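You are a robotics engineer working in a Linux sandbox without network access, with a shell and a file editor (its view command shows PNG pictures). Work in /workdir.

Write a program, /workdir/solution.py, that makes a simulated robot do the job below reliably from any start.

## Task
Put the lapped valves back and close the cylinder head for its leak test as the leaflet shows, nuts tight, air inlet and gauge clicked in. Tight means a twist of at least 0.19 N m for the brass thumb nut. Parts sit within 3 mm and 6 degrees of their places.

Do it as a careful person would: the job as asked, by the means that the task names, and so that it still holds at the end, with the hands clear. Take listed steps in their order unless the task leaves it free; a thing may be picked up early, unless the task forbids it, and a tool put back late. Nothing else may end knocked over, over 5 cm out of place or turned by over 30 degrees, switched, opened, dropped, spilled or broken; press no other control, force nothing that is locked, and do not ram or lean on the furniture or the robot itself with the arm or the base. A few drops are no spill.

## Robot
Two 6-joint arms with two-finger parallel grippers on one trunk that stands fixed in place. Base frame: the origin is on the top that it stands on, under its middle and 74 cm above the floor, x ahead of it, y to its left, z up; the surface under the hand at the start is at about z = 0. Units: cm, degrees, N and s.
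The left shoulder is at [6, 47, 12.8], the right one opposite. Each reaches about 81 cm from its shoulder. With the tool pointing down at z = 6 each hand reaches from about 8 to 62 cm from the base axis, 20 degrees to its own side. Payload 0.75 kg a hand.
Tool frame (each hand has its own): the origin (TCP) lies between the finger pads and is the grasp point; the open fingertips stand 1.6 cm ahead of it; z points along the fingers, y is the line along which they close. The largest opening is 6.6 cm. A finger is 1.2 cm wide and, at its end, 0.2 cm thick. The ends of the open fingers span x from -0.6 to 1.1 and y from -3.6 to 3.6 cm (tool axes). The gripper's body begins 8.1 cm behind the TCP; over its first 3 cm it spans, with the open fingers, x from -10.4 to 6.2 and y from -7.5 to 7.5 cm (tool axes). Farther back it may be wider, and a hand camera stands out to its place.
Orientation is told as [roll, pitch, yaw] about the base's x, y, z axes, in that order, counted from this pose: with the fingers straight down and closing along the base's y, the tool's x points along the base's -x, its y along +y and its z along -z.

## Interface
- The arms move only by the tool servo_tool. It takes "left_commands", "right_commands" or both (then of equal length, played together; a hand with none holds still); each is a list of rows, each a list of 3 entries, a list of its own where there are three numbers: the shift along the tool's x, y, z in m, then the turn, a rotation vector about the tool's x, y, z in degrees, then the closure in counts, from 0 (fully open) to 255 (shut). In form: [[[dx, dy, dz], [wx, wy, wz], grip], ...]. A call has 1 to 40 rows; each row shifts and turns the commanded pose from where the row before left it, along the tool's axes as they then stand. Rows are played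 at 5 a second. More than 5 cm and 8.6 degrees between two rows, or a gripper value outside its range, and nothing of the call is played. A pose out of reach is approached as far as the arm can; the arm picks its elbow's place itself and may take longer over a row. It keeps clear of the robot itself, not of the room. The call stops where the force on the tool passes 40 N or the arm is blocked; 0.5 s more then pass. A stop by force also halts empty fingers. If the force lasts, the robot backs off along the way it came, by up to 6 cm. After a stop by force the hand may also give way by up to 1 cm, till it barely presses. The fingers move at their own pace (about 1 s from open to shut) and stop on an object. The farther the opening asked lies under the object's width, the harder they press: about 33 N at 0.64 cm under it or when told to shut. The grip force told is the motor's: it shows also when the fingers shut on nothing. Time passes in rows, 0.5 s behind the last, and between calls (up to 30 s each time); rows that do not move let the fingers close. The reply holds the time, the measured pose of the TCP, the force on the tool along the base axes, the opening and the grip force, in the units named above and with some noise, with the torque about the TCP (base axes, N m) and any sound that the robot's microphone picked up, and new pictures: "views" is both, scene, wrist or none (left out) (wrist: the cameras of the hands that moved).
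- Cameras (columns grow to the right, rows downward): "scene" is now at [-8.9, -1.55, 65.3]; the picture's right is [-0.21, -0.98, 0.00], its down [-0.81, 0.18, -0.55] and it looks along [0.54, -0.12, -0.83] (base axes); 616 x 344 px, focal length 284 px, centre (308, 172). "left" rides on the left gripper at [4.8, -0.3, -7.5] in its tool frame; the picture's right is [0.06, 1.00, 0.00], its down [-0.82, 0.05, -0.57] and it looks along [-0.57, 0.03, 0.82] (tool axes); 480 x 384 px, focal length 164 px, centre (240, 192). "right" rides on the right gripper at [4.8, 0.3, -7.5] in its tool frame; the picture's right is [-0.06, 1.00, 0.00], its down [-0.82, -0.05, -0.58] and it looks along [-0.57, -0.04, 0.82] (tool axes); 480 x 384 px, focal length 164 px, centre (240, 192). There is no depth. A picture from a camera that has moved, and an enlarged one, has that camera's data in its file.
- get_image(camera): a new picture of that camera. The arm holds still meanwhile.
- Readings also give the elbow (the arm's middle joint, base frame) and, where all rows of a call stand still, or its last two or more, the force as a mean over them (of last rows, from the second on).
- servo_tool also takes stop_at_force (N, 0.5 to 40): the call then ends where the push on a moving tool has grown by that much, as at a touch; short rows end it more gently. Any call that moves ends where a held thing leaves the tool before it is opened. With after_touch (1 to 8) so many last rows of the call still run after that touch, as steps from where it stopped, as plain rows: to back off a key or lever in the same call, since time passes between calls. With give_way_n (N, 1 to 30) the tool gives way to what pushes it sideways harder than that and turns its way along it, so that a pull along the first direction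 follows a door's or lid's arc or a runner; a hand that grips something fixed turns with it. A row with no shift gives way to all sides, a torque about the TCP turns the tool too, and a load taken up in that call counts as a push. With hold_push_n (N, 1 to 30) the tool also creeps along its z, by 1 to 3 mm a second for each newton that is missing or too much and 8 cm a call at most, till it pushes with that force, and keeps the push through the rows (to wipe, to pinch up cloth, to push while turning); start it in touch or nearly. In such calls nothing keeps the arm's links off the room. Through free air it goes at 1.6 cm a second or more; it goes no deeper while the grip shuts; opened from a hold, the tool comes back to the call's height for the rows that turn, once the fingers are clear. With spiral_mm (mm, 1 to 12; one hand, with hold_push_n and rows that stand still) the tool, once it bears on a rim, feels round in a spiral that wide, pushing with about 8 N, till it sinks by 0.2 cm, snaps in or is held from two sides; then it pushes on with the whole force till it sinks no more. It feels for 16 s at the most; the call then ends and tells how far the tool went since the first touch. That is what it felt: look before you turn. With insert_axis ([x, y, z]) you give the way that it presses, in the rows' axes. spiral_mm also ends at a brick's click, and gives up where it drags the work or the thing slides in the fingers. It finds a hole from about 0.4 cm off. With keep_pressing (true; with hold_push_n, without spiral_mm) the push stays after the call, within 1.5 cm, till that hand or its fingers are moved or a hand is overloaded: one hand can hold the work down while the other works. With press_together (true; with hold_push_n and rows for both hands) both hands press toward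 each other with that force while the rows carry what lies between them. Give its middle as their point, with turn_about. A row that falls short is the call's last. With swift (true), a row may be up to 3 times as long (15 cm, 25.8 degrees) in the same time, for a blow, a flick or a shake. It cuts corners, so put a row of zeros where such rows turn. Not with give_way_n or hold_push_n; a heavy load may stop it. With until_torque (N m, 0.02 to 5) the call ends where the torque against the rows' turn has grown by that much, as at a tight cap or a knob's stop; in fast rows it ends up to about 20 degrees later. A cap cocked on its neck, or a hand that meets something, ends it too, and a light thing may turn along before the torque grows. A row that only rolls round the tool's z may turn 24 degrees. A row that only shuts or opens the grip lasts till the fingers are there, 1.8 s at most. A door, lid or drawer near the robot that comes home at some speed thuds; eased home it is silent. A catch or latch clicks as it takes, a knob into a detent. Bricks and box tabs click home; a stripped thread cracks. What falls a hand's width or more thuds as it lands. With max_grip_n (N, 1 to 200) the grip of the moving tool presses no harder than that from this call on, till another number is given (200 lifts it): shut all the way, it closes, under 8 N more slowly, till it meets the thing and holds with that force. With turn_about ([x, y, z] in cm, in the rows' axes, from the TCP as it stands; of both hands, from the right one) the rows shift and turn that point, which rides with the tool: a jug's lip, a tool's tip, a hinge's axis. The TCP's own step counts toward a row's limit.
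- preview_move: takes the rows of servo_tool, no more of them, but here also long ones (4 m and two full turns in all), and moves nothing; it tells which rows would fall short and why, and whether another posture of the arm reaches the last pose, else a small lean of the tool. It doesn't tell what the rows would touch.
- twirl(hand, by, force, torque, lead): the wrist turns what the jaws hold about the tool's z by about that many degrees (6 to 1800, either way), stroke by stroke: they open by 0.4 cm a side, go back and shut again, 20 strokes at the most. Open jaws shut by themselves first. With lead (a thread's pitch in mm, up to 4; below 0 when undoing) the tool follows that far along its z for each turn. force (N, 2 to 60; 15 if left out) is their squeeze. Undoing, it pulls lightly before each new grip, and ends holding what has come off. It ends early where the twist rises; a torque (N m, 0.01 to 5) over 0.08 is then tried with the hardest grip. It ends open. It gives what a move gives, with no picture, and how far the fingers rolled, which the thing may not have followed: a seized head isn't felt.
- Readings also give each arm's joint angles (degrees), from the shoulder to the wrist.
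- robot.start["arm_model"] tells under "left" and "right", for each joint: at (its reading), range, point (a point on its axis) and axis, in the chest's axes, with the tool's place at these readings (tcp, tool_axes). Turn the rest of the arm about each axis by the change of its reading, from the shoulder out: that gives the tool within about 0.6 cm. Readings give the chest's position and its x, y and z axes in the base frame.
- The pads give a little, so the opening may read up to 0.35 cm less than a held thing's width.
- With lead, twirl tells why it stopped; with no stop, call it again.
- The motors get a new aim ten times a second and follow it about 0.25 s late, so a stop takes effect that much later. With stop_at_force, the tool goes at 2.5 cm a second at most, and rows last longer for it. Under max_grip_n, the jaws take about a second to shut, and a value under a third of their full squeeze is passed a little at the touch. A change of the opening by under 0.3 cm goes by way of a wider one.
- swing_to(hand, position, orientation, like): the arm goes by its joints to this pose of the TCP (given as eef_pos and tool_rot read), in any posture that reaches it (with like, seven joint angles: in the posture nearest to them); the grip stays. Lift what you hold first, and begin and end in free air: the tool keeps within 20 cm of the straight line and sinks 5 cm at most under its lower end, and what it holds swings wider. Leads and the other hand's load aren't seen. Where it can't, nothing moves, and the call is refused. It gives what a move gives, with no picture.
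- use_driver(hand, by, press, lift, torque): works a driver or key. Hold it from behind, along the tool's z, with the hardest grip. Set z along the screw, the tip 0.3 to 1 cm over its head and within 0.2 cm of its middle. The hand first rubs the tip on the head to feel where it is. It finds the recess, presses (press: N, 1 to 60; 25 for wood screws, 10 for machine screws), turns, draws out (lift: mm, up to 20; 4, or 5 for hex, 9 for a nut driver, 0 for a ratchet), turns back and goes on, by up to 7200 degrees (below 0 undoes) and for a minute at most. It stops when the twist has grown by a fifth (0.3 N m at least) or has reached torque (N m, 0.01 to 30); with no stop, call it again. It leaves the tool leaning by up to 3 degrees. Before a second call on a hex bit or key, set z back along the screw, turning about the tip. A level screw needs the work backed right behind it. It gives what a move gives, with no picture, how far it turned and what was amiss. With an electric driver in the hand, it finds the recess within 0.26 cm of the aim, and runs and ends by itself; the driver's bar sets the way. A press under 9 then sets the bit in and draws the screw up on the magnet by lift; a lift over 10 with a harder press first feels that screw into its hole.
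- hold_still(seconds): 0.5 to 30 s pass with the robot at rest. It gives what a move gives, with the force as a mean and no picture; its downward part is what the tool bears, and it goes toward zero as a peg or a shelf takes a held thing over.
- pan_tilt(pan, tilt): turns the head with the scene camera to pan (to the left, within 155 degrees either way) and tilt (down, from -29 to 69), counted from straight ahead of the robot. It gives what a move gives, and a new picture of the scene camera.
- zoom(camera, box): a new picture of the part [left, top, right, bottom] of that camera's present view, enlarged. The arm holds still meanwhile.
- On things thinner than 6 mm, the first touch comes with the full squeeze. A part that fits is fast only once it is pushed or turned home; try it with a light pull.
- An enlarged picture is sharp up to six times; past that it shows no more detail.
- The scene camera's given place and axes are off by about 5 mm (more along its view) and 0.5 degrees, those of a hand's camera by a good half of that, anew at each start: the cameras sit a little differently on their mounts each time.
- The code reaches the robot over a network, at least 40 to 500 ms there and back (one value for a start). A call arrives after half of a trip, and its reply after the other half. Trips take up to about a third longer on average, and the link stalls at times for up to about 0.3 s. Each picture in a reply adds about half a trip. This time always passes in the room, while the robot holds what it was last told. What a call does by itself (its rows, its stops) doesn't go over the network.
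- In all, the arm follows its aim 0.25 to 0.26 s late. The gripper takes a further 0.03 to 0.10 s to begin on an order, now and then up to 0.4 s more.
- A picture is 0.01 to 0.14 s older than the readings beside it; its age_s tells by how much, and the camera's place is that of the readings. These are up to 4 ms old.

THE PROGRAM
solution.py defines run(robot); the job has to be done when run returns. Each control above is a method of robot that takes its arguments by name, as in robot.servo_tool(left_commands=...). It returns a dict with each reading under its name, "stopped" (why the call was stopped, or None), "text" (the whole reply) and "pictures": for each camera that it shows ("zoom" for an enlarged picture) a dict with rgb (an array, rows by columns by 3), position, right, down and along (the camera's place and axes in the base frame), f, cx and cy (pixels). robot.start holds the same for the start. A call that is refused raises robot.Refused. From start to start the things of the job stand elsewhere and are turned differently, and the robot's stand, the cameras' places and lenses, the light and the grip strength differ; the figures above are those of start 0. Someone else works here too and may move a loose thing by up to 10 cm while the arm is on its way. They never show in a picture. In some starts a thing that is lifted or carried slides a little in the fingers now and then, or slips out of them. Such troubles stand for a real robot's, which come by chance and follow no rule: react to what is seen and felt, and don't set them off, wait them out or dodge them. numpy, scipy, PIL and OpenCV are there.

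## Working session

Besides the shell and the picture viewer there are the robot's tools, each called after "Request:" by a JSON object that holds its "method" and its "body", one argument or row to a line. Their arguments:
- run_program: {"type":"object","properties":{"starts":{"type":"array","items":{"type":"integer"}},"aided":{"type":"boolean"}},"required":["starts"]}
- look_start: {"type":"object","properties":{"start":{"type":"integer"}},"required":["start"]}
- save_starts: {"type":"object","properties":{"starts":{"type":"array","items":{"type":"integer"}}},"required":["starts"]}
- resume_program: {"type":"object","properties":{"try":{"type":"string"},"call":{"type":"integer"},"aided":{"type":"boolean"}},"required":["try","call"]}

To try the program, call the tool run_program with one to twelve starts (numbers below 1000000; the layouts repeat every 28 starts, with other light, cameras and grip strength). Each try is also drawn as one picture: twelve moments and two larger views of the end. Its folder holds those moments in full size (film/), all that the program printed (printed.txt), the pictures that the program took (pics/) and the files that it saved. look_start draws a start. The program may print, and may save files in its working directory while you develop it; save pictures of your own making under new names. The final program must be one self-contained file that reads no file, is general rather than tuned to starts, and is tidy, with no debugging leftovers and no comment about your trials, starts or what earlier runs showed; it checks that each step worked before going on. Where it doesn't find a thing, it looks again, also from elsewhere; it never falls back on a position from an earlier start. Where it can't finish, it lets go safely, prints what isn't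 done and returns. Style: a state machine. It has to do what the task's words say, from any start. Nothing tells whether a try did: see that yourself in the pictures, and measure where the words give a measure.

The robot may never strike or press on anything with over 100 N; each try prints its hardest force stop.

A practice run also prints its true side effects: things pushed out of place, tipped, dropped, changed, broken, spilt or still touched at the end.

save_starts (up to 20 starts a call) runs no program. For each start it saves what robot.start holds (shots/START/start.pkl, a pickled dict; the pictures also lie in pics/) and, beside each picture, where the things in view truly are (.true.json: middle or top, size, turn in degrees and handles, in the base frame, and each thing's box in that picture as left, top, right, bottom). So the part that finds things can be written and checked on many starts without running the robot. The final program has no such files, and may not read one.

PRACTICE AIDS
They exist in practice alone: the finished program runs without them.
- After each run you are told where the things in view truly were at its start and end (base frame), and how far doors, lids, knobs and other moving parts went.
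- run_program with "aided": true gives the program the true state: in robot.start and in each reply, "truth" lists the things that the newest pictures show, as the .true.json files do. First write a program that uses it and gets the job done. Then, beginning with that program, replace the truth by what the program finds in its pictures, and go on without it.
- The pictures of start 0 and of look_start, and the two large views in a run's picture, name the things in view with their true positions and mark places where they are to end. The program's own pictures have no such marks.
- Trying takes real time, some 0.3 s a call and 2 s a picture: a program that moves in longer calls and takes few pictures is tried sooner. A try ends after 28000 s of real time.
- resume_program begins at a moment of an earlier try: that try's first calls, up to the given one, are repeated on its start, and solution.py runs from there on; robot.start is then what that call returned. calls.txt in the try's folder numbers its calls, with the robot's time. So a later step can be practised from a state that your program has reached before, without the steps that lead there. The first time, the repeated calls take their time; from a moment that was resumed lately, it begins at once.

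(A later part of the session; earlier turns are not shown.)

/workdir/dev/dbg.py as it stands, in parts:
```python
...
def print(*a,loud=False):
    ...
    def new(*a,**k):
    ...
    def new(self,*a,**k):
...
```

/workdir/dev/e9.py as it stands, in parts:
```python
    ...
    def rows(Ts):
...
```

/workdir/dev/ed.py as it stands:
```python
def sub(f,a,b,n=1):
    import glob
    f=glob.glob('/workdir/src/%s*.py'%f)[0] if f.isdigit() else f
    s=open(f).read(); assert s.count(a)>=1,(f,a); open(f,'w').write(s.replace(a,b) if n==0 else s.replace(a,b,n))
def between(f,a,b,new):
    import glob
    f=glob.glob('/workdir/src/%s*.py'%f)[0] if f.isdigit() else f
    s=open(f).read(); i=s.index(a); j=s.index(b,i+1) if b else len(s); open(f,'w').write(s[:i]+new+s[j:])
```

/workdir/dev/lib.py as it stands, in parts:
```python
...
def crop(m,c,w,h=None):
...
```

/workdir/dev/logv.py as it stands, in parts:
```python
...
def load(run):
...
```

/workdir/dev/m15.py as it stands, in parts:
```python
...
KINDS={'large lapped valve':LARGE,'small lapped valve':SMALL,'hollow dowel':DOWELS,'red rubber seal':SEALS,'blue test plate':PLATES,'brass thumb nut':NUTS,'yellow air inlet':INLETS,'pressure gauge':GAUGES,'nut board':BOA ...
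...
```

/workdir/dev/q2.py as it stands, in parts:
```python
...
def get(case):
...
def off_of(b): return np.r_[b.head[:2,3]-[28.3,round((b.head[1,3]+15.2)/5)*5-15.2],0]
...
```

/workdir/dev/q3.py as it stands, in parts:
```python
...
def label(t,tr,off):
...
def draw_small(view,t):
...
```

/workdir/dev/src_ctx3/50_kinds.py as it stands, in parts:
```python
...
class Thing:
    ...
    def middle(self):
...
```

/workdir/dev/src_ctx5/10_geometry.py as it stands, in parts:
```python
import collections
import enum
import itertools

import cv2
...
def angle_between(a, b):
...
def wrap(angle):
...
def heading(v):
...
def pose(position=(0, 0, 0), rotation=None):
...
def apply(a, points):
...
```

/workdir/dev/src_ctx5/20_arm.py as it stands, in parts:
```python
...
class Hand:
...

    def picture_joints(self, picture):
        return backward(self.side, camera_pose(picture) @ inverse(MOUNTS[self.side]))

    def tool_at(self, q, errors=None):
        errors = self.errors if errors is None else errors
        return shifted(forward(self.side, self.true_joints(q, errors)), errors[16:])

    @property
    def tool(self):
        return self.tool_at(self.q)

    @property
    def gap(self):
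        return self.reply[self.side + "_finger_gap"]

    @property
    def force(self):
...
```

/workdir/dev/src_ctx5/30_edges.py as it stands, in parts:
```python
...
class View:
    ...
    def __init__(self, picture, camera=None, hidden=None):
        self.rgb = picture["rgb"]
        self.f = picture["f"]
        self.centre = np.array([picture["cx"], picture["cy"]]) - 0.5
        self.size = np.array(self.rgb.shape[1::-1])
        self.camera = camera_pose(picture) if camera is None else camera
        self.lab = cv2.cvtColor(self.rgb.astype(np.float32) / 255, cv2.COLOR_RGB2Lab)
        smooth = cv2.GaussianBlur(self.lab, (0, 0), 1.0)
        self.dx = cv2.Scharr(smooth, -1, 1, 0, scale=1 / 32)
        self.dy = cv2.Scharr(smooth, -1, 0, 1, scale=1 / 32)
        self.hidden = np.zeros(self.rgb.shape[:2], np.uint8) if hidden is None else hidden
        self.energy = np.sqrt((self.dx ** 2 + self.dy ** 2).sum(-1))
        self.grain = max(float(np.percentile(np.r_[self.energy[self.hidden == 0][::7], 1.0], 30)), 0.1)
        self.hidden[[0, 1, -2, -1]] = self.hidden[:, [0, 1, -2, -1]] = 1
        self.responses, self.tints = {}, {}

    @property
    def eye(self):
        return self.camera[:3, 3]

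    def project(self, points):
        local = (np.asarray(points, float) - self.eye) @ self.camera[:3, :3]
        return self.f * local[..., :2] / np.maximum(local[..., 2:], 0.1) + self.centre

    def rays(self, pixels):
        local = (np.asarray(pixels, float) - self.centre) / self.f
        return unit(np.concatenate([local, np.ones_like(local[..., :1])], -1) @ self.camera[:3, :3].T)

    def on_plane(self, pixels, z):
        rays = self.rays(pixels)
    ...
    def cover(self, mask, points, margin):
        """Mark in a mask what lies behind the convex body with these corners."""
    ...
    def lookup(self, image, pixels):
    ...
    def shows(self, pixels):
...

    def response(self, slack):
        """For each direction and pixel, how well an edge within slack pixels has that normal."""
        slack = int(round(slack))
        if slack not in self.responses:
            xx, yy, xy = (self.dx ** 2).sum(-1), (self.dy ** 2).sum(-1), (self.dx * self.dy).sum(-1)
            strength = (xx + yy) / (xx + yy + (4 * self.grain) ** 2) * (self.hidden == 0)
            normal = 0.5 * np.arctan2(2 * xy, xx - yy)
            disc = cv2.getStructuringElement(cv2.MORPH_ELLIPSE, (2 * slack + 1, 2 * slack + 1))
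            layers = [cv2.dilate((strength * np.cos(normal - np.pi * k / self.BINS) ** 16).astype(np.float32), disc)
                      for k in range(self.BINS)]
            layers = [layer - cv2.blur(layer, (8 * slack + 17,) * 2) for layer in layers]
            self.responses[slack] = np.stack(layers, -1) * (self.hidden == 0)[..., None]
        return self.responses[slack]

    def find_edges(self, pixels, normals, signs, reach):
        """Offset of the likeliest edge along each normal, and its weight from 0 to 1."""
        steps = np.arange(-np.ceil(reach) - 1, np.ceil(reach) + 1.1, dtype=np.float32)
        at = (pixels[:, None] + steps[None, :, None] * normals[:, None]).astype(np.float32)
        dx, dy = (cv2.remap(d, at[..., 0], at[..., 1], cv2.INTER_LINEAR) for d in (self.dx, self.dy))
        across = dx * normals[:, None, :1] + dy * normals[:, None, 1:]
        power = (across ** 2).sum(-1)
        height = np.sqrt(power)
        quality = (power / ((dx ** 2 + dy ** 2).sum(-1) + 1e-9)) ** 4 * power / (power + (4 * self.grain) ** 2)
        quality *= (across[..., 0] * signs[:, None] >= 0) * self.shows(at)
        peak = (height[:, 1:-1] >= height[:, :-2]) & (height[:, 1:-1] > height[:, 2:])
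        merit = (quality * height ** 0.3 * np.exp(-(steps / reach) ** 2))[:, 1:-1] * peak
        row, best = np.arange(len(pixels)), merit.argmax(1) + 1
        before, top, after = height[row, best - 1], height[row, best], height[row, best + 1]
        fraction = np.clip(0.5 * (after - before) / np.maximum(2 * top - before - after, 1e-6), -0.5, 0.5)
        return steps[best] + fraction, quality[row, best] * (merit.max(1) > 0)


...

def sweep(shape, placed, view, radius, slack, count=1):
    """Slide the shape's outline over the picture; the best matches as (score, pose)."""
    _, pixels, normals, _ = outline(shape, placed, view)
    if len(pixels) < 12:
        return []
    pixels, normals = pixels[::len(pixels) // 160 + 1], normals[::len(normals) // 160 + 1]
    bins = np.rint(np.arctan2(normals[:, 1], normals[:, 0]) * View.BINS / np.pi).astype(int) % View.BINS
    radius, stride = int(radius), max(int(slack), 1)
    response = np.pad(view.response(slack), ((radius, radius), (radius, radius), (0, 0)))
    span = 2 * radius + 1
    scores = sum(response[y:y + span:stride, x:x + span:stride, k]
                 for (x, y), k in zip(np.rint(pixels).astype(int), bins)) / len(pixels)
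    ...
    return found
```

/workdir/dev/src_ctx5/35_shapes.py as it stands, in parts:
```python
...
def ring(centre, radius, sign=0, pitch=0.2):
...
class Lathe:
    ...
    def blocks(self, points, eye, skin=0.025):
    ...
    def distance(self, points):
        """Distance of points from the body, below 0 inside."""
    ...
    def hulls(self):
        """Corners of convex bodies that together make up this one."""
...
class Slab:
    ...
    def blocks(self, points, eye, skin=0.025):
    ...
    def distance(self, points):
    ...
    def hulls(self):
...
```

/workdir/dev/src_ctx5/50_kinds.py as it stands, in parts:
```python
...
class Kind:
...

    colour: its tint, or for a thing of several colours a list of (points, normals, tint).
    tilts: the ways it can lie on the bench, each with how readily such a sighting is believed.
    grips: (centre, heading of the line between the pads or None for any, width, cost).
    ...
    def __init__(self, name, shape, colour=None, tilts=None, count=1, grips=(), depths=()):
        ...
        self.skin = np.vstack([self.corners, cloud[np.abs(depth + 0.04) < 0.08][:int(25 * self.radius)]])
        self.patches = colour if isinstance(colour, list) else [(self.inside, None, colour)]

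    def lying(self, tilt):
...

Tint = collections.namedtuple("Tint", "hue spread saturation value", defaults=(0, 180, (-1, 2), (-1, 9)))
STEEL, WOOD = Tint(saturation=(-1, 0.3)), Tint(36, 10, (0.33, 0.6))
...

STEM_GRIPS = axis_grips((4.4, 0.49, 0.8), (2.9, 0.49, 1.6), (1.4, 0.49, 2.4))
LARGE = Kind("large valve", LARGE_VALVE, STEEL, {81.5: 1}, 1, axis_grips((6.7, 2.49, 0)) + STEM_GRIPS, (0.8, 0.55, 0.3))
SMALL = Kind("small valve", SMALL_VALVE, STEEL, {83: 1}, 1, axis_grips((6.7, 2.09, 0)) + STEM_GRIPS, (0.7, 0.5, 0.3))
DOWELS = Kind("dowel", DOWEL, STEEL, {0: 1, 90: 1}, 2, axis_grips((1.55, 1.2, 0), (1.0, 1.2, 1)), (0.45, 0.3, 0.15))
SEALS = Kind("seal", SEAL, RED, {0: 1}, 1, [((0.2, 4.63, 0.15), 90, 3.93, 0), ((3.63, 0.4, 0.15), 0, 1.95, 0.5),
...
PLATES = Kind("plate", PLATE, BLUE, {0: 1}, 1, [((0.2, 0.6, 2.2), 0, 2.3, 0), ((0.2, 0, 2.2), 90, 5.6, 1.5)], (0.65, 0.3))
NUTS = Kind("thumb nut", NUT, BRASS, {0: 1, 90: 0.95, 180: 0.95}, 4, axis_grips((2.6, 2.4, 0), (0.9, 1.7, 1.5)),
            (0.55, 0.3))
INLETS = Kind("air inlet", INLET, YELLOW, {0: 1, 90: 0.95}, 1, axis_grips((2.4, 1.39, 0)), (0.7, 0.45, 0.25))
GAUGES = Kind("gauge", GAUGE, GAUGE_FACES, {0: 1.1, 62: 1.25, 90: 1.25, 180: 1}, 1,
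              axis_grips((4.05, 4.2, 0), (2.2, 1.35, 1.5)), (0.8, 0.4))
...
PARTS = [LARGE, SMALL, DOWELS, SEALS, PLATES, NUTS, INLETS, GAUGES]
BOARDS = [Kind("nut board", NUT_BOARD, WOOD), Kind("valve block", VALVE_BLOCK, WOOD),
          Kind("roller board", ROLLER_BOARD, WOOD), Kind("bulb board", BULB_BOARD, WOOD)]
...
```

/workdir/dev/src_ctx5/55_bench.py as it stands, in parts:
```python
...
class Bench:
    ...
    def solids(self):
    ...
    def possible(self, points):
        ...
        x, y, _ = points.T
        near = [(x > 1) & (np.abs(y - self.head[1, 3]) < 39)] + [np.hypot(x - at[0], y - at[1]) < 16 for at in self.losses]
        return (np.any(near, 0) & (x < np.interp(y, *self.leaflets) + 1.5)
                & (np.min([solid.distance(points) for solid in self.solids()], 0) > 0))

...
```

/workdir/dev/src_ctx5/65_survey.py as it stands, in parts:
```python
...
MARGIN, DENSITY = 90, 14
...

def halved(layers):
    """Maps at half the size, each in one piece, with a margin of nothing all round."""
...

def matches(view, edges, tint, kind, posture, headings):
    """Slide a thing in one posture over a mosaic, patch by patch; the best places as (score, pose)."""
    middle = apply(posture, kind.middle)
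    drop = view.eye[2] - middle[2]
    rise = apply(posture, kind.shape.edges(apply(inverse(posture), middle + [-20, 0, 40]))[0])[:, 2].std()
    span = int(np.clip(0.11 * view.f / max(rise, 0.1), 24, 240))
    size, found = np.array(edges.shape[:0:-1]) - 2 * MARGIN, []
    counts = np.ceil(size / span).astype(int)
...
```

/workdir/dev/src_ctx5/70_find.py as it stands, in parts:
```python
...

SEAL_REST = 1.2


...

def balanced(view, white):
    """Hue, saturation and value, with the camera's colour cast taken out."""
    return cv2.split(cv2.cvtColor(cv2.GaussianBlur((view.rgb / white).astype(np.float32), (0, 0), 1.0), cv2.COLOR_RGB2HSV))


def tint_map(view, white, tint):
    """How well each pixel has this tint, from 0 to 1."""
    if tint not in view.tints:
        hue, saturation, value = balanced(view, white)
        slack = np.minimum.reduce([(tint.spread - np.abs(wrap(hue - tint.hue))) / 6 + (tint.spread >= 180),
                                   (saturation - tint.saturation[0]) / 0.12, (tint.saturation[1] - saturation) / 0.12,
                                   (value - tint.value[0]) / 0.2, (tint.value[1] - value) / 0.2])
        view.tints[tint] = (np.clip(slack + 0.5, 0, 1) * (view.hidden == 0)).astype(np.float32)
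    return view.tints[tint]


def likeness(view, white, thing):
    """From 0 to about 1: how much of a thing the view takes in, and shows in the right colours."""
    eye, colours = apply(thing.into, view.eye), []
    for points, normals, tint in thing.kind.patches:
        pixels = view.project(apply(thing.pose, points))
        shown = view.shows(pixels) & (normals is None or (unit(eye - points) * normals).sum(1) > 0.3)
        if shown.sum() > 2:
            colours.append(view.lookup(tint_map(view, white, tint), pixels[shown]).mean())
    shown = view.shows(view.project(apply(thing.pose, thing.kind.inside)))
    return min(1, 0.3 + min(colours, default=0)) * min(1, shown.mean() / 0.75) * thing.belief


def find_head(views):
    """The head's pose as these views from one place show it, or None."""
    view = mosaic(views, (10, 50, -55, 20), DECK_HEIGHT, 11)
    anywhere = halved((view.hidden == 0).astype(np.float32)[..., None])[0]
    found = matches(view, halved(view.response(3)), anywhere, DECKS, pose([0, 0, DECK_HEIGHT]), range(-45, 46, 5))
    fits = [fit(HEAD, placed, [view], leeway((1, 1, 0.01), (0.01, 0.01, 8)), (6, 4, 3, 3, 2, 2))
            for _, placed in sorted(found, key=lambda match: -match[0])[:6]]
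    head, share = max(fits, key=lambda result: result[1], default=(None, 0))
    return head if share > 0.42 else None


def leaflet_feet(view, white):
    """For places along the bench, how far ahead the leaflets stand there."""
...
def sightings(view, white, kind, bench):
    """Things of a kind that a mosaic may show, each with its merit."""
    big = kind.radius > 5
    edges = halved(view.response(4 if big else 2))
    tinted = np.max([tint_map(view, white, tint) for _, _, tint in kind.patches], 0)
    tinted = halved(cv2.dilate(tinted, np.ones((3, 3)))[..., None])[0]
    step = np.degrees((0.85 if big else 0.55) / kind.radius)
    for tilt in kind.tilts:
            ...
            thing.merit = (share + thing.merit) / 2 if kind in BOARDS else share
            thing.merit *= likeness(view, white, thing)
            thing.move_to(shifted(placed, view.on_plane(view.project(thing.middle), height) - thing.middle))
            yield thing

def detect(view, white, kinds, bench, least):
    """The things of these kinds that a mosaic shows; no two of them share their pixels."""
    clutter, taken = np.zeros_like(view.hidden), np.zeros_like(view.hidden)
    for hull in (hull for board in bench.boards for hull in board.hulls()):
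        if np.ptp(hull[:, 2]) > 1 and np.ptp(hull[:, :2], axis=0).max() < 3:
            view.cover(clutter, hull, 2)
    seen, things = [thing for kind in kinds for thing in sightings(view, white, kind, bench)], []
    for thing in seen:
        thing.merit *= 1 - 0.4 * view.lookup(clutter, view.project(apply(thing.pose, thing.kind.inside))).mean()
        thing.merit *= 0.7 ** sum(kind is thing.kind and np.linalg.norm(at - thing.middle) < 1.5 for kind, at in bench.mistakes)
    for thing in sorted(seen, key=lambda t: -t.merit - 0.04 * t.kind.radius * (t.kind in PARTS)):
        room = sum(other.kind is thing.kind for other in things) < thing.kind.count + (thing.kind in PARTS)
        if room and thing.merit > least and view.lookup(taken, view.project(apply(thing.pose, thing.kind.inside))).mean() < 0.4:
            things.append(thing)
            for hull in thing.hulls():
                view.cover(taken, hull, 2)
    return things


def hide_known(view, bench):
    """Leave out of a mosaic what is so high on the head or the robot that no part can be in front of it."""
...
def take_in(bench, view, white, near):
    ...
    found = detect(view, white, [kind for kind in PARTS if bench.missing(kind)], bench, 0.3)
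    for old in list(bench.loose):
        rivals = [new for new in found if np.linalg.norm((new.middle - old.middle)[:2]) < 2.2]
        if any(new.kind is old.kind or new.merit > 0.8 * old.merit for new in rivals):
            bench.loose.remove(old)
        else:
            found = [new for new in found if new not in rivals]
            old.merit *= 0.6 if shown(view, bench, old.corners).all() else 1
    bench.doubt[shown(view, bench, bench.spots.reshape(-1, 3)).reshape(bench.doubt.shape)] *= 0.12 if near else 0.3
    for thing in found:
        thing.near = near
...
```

```bash
cd /workdir/dev; python3 - <<'P'
from ed import *
sub('10','import enum\n','import enum\nimport functools\n')
between('30','        self.lab = cv2','    @property\n    def eye','''        self.hidden = np.zeros(self.rgb.shape[:2], np.uint8) if hidden is None else hidden
        self.hidden[[0, 1, -2, -1]] = self.hidden[:, [0, 1, -2, -1]] = 1
        self.responses, self.tints = {}, {}

    @functools.cached_property
    def lab(self):
        return cv2.GaussianBlur(cv2.cvtColor(self.rgb.astype(np.float32) / 255, cv2.COLOR_RGB2Lab), (0, 0), 1.0)

    @functools.cached_property
    def slopes(self):
        """The colours' gradients to the right and downward."""
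        return [cv2.Scharr(self.lab, -1, *way, scale=1 / 32) for way in ((1, 0), (0, 1))]

    @functools.cached_property
    def grain(self):
        energy = np.linalg.norm(np.hstack([slope[::3, ::3][self.hidden[::3, ::3] == 0] for slope in self.slopes]), axis=1)
        return max(float(np.percentile(np.r_[energy, 1.0], 30)), 0.1)

''')
between('30','    def response(self, slack):','    def find_edges','''    def response(self, slack, step=1):
        """For each direction, and each step-th pixel, how well an edge within slack pixels has that normal."""
        if (slack, step) not in self.responses:
            dx, dy = self.slopes
            xx, yy, xy = (np.einsum("ijk,ijk->ij", a, b) for a, b in ((dx, dx), (dy, dy), (dx, dy)))
            strength = (xx + yy) / (xx + yy + (4 * self.grain) ** 2) * (self.hidden == 0)
            normal = 0.5 * np.arctan2(2 * xy, xx - yy)
            disc, layers = cv2.getStructuringElement(cv2.MORPH_ELLIPSE, (2 * slack + 1, 2 * slack + 1)), []
            for k in range(self.BINS):
                layer = cv2.dilate(strength * cv2.pow(np.cos(normal - np.pi * k / self.BINS), 16), disc)
                layer -= cv2.blur(layer, (8 * slack + 17,) * 2)
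                layers.append(layer[::step, ::step] * (self.hidden[::step, ::step] == 0))
            self.responses[slack, step] = np.array(layers)
        return self.responses[slack, step]

''')
sub('30','for d in (self.dx, self.dy))','for d in self.slopes)')
sub('30','''    response = np.pad(view.response(slack), ((radius, radius), (radius, radius), (0, 0)))''','''    response = padded(view.response(slack), radius)''')
sub('30','response[y:y + span:stride, x:x + span:stride, k]','response[k, y:y + span:stride, x:x + span:stride]')
sub('30','def sweep(','''def padded(maps, margin):
    """A map, or a pile of them, with a margin of nothing all round."""
    return np.pad(maps, [(0, 0)] * (maps.ndim - 2) + [(margin, margin)] * 2)


def sweep(''')
between('65','def halved(','def matches','')
sub('65','''    """Slide a thing in one posture over a mosaic, patch by patch; the best places as (score, pose)."""
''','''    """Slide a thing in one posture over a mosaic, patch by patch; the best places as (score, pose).

    edges and tint are maps of half the mosaic's size.
    """
    edges, tint = padded(edges, MARGIN), padded(tint, MARGIN)
''')
sub('70','''    anywhere = halved((view.hidden == 0).astype(np.float32)[..., None])[0]
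    found = matches(view, halved(view.response(3)), anywhere,''','''    anywhere = (view.hidden[::2, ::2] == 0).astype(np.float32)
    found = matches(view, view.response(3, 2), anywhere,''')
between('70','def balanced(','def find_head','''def balanced(view, white):
    """Hue, saturation and value, with the camera's colour cast taken out."""
    if None not in view.tints:
        rgb = cv2.GaussianBlur(view.rgb / white.astype(np.float32), (0, 0), 1.0)
        view.tints[None] = cv2.split(cv2.cvtColor(rgb, cv2.COLOR_RGB2HSV))
    return view.tints[None]


def tint_map(view, white, tints):
    """How well each pixel has one of these tints, in hundredths."""
    for tint in set(tints) - set(view.tints):
        hue, saturation, value = balanced(view, white)
        slack = functools.reduce(np.minimum, [
            (tint.spread - np.abs(wrap(hue - tint.hue))) / 6 + (tint.spread >= 180),
            (saturation - tint.saturation[0]) / 0.12, (tint.saturation[1] - saturation) / 0.12,
            (value - tint.value[0]) / 0.2, (tint.value[1] - value) / 0.2])
        view.tints[tint] = (100 * np.clip(slack + 0.5, 0, 1)).astype(np.uint8) * (view.hidden == 0)
    return functools.reduce(np.maximum, [view.tints[tint] for tint in tints])


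def contrast(view, thing):
    """How far a thing's colours differ from those beside it, on the side where they differ least.

    It is small for a mere piece of the bench's own lines and strips, since those go on.
    """
    points, axes = apply(thing.pose, thing.kind.inside), thing.pose[:2, [0, 2]].T
    here, footprint = view.project(points), view.on_plane(view.project(thing.corners), thing.middle[2])
    differences = []
    for way in map(level, heading(max(axes, key=np.linalg.norm)) + np.arange(0, 360, 45)):
        there = view.project(points + way * (np.ptp(footprint @ way) + 0.3))
        both = view.shows(here) & view.shows(there)
        if both.sum() > 8:
            differences.append(np.linalg.norm(view.lookup(view.lab, here[both]) - view.lookup(view.lab, there[both]), axis=1).mean())
    return min(differences, default=CLEAR_CONTRAST)


def likeness(view, white, thing):
    """From 0 to 1: how much of a thing the view takes in, and shows in the right colours and standing out."""
    eye, colours = apply(thing.into, view.eye), []
    for points, on_skin, tints in thing.kind.patches:
        pixels = view.project(apply(thing.pose, points))
        shown = view.shows(pixels) & ~(on_skin & thing.kind.shape.blocks(points, eye))
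        if shown.sum() > 2:
            colours.append(view.lookup(tint_map(view, white, tints), pixels[shown]).mean() / 100)
    shown = view.shows(view.project(apply(thing.pose, thing.kind.inside)))
    factors = [0.3 + min(colours, default=0), shown.mean() / 0.75, contrast(view, thing) / CLEAR_CONTRAST]
    return float(np.prod(np.minimum(factors, 1)))


''')
sub('70','SEAL_REST = 1.2\n','SEAL_REST, CLEAR_CONTRAST = 1.2, 13.0\n')
sub('70','''    edges = halved(view.response(4 if big else 2))
    tinted = np.max([tint_map(view, white, tint) for _, _, tint in kind.patches], 0)
    tinted = halved(cv2.dilate(tinted, np.ones((3, 3)))[..., None])[0]
''','''    edges = view.response(4 if big else 2, 2)
    tinted = tint_map(view, white, [tint for _, _, tints in kind.patches for tint in tints])
    tinted = cv2.dilate(tinted, np.ones((3, 3)))[::2, ::2] / np.float32(100)
''')
sub('70','''            thing.merit *= likeness(view, white, thing)
''','''            thing.merit *= likeness(view, white, thing) * thing.belief
''')
between('70','def detect(','def hide_known','''def detect(view, white, kinds, bench, least):
    """The things of these kinds that a mosaic shows; no two of them share their pixels."""
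    clutter, taken = np.zeros_like(view.hidden), np.zeros_like(view.hidden)
    for hull in (hull for board in bench.boards for hull in board.hulls()):
        if np.ptp(hull[:, 2]) > 1 and np.ptp(hull[:, :2], axis=0).max() < 3:
            view.cover(clutter, hull, 3)
    seen, things = [thing for kind in kinds for thing in sightings(view, white, kind, bench)], []
    for thing in seen:
        thing.merit *= 1 - 0.6 * view.lookup(clutter, view.project(apply(thing.pose, thing.kind.inside))).mean()
        thing.merit *= 0.7 ** sum(thing.matches(mistake) for mistake in bench.mistakes)
    for thing in sorted(seen, key=lambda t: -t.merit / t.belief * t.kind.radius ** (0.3 * (t.kind in PARTS))):
        room = sum(other.kind is thing.kind for other in things) < thing.kind.count + (thing.kind in PARTS)
        if room and thing.merit > least and view.lookup(taken, view.project(apply(thing.pose, thing.kind.inside))).mean() < 0.4:
            things.append(thing)
            for hull in thing.hulls():
                view.cover(taken, hull, 2)
    return things


''')
between('70','    for old in list(bench.loose):','    bench.doubt[shown','''    for old in list(bench.loose):
        rivals = [new for new in found if np.linalg.norm((new.middle - old.middle)[:2]) < 2.0]
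        in_full = shown(view, bench, old.corners).all()
        if any(new.merit > (0.6 if in_full else 0.9) * old.merit for new in rivals):
            bench.loose.remove(old)
        else:
            found = [new for new in found if new not in rivals]
            old.merit *= 0.6 if in_full else 1
''')
sub('50','''    colour: its tint, or for a thing of several colours a list of (points, normals, tint).
''','''    colour: the tints it may show; for a thing of several colours, a dict from those to points of its skin.
''')
sub('50','''        self.patches = colour if isinstance(colour, list) else [(self.inside, None, colour)]
''','''        several = isinstance(colour, dict)
        self.patches = [(points, several, tints) for tints, points in (colour if several else {colour: self.inside}).items()]
''')
between('50','Tint = collections','STEM_GRIPS','''def hoops(*places):
    return np.vstack([ring([0, 0, height], radius, pitch=0.5)[0] for radius, height in places])


Tint = collections.namedtuple("Tint", "hue spread saturation value", defaults=(0, 180, (-1, 2), (-1, 9)))
STEEL, WOOD = (Tint(saturation=(-1, 0.3)),), (Tint(36, 10, (0.33, 0.6)),)
WHITE, BLACK = (Tint(saturation=(-1, 0.22), value=(0.42, 9)),), (Tint(value=(-1, 0.45)),)
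RED, BLUE = (Tint(9, 13, (0.5, 2)),), (Tint(217, 18, (0.38, 2)),)
GLARE = Tint(saturation=(-1, 0.55), value=(1.28, 9))
BRASS, YELLOW = (Tint(38, 13, (0.52, 2)), GLARE), (Tint(43, 11, (0.6, 2)), GLARE)
INLET_FACES = {YELLOW: hoops((0.695, 1.6), (0.695, 2.2), (0.695, 2.8), (0.55, 3.1), (0.57, 1.2))}
GAUGE_FACES = {WHITE: hoops((1.0, 5)), BLACK: hoops((2.085, 4), (1.6, 3.18)), BRASS: hoops((0.64, 1.6), (0.64, 2.2))}

''')
sub('50','DOWEL, STEEL, {0: 1, 90: 1}','DOWEL, STEEL, {0: 1, 90: 1.6}')
sub('50','{0: 1, 90: 0.95, 180: 0.95}','{0: 1, 90: 1.3, 180: 1}')
sub('50','INLET, YELLOW, {0: 1, 90: 0.95}','INLET, INLET_FACES, {0: 1, 90: 1.3, 180: 1}')
sub('50','{0: 1.1, 62: 1.25, 90: 1.25, 180: 1}','{0: 1, 62: 1.3, 90: 1.3, 180: 1}')
sub('50','''    @property
    def corners(self):''','''    def matches(self, other):
        """Whether the two are of a kind and lie alike."""
        axis = 2 if self.kind.round else 0
        return (self.kind is other.kind and np.linalg.norm(self.middle - other.middle) < 1.5
                and angle_between(self.pose[:3, axis], other.pose[:3, axis]) < 25)

    @property
    def corners(self):''')
sub('55','''        near = [(x > 1) & (np.abs(y - self.head[1, 3]) < 39)] + [np.hypot(x - at[0], y - at[1]) < 16 for at in self.losses]
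        return (np.any(near, 0) & (x < np.interp(y, *self.leaflets) + 1.5)
                & (np.min([solid.distance(points) for solid in self.solids()], 0) > 0))''','''        near = [(x > 1) & (np.abs(y - self.head[1, 3]) < 39)] + [np.hypot(x - at[0], y - at[1]) < 18 for at in self.losses]
        return (np.any(near, 0) & (x < np.interp(y, *self.leaflets))
                & (np.min([solid.distance(points) for solid in self.solids()], 0) > 0))''')
P
grep -n "response\|\.dx\|\.energy\|halved\|mistakes" ../src/*.py | cut -c1-150
cat > q6.py <<'P'
# detect() on all labelled cases -> /tmp/det.pkl
from q2 import *
from q3 import label,draw_small
def work(case):
    cv2.setNumThreads(1); t0=time.process_time()
    b,view,white,tr,near=get(case); off=off_of(b); b.mistakes=[]
    if not near: b.boards=[]; b.boards=detect(view,white,BOARDS,b,0.4)
    found=detect(view,white,PARTS,b,0.2); rows=[]
    for t in found:
        l,i=label(t,tr,off)
        rows.append(dict(case=case,near=near,kind=t.kind.name,tilt=t.tilt,pose=t.pose,merit=t.merit,label=l,true=i,like=likeness(view,white,t),con=contrast(view,t),vis=view.shows(view.project(apply(t.pose,t.kind.inside))).mean(),crop=draw_small(view,t)))
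    miss=[]
    for i,x in enumerate(tr):
        k=KINDS.get(x['name'])
        if k in PARTS and x['centre'][2]<5 and not any(r['label']==1 and r['true']==i for r in rows):
            c=np.array(x['centre'])+off; pts=c+np.array([[0,0,0],[1,0,0],[-1,0,0],[0,1,0],[0,-1,0]])*k.radius*0.7
            if shown(view,b,pts).all(): miss.append((case,near,x,crop(view.rgb,view.project(c),100)))
    return rows,miss,(near,time.process_time()-t0,len(b.boards))
if __name__=='__main__':
    C=[c for c,_ in pickle.load(open('/tmp/sight.pkl','rb'))]
    out=list(Pool(2).imap(work,C,3))
    pickle.dump(([r for o in out for r in o[0]],[r for o in out for r in o[1]]),open('/tmp/det.pkl','wb'))
    for n in (True,False): print(n,np.mean([o[2][1:] for o in out if o[2][0]==n],0))
P
python3 -c "
import resource
from n1 import *
print(work(28)); print(resource.getrusage(0).ru_maxrss/1000,time.process_time())"
```

```text
../src/30_edges.py:19:        self.responses, self.tints = {}, {}
../src/30_edges.py:71:    def response(self, slack, step=1):
../src/30_edges.py:73:        if (slack, step) not in self.responses:
../src/30_edges.py:83:            self.responses[slack, step] = np.array(layers)
../src/30_edges.py:84:        return self.responses[slack, step]
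../src/30_edges.py:181:    response = padded(view.response(slack), radius)
../src/30_edges.py:183:    scores = sum(response[k, y:y + span:stride, x:x + span:stride]
../src/55_bench.py:22:        self.boards, self.loose, self.fitted, self.mistakes, self.losses = [], [], [], [], []
../src/70_find.py:71:    found = matches(view, view.response(3, 2), anywhere, DECKS, pose([0, 0, DECK_HEIGHT]), range(-45, 46, 5))
../src/70_find.py:107:    edges = view.response(4 if big else 2, 2)
../src/70_find.py:138:        thing.merit *= 0.7 ** sum(thing.matches(mistake) for mistake in bench.mistakes)
../src/90_job.py:79:        self.bench.mistakes.append((thing.kind, thing.middle))
28 13s head y -15 leaf 54.6 boards 4
   ODD hollow dowel [31.6, -24.6, 1.0] tilt 0 as dowel tilt 0 z 1.0 0.35 | MISS nut [39.7, -21.3] 1.0
   FALSE thumb nut [ 41.6  -22.02   1.2 ] tilt 88 0.45 g:0.66
280.176 14.045108566
```

```bash
cd /workdir; wc -l src/*.py; ls dev
```

```text
    92 src/10_geometry.py
   249 src/20_arm.py
   191 src/30_edges.py
   170 src/35_shapes.py
    74 src/40_models.py
    49 src/45_gripper.py
   133 src/50_kinds.py
   188 src/55_bench.py
   142 src/60_sight.py
    98 src/65_survey.py
   218 src/70_find.py
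    97 src/75_close.py
   172 src/80_plan.py
   359 src/90_job.py
  2232 total
arm0.py
b.sh
base0.py
dbg.py
dm.py
e0.pkl
e1.py
e10.py
e11.py
e12.py
e13.py
e2.py
e3.py
e31.py
e4.py
e5.py
e6.py
e7.py
e8.py
e9.py
ed.py
head.pkl
headfit.py
heads.pkl
kin0.py
lg.sh
lib.py
logv.py
m1.py
m10.py
m11.py
m12.py
m13.py
m14.py
m15.py
m16.py
m17.py
m18.py
m19.py
m2.py
m20.py
m3.py
m4.py
m5.py
m6.py
m7.py
m8.py
m9.py
mon.sh
mont.py
n1.py
n2.py
n3.py
n4.py
p1.py
p2.py
p3.py
p4.py
p5.py
p6.py
p7.py
plate.pkl
q1.py
q2.py
q3.py
q4.py
q5.py
q6.py
rec.py
recl.py
sk.py
src_ctx3
src_ctx4
src_ctx5
truth.py
tt.py
x.sh
```

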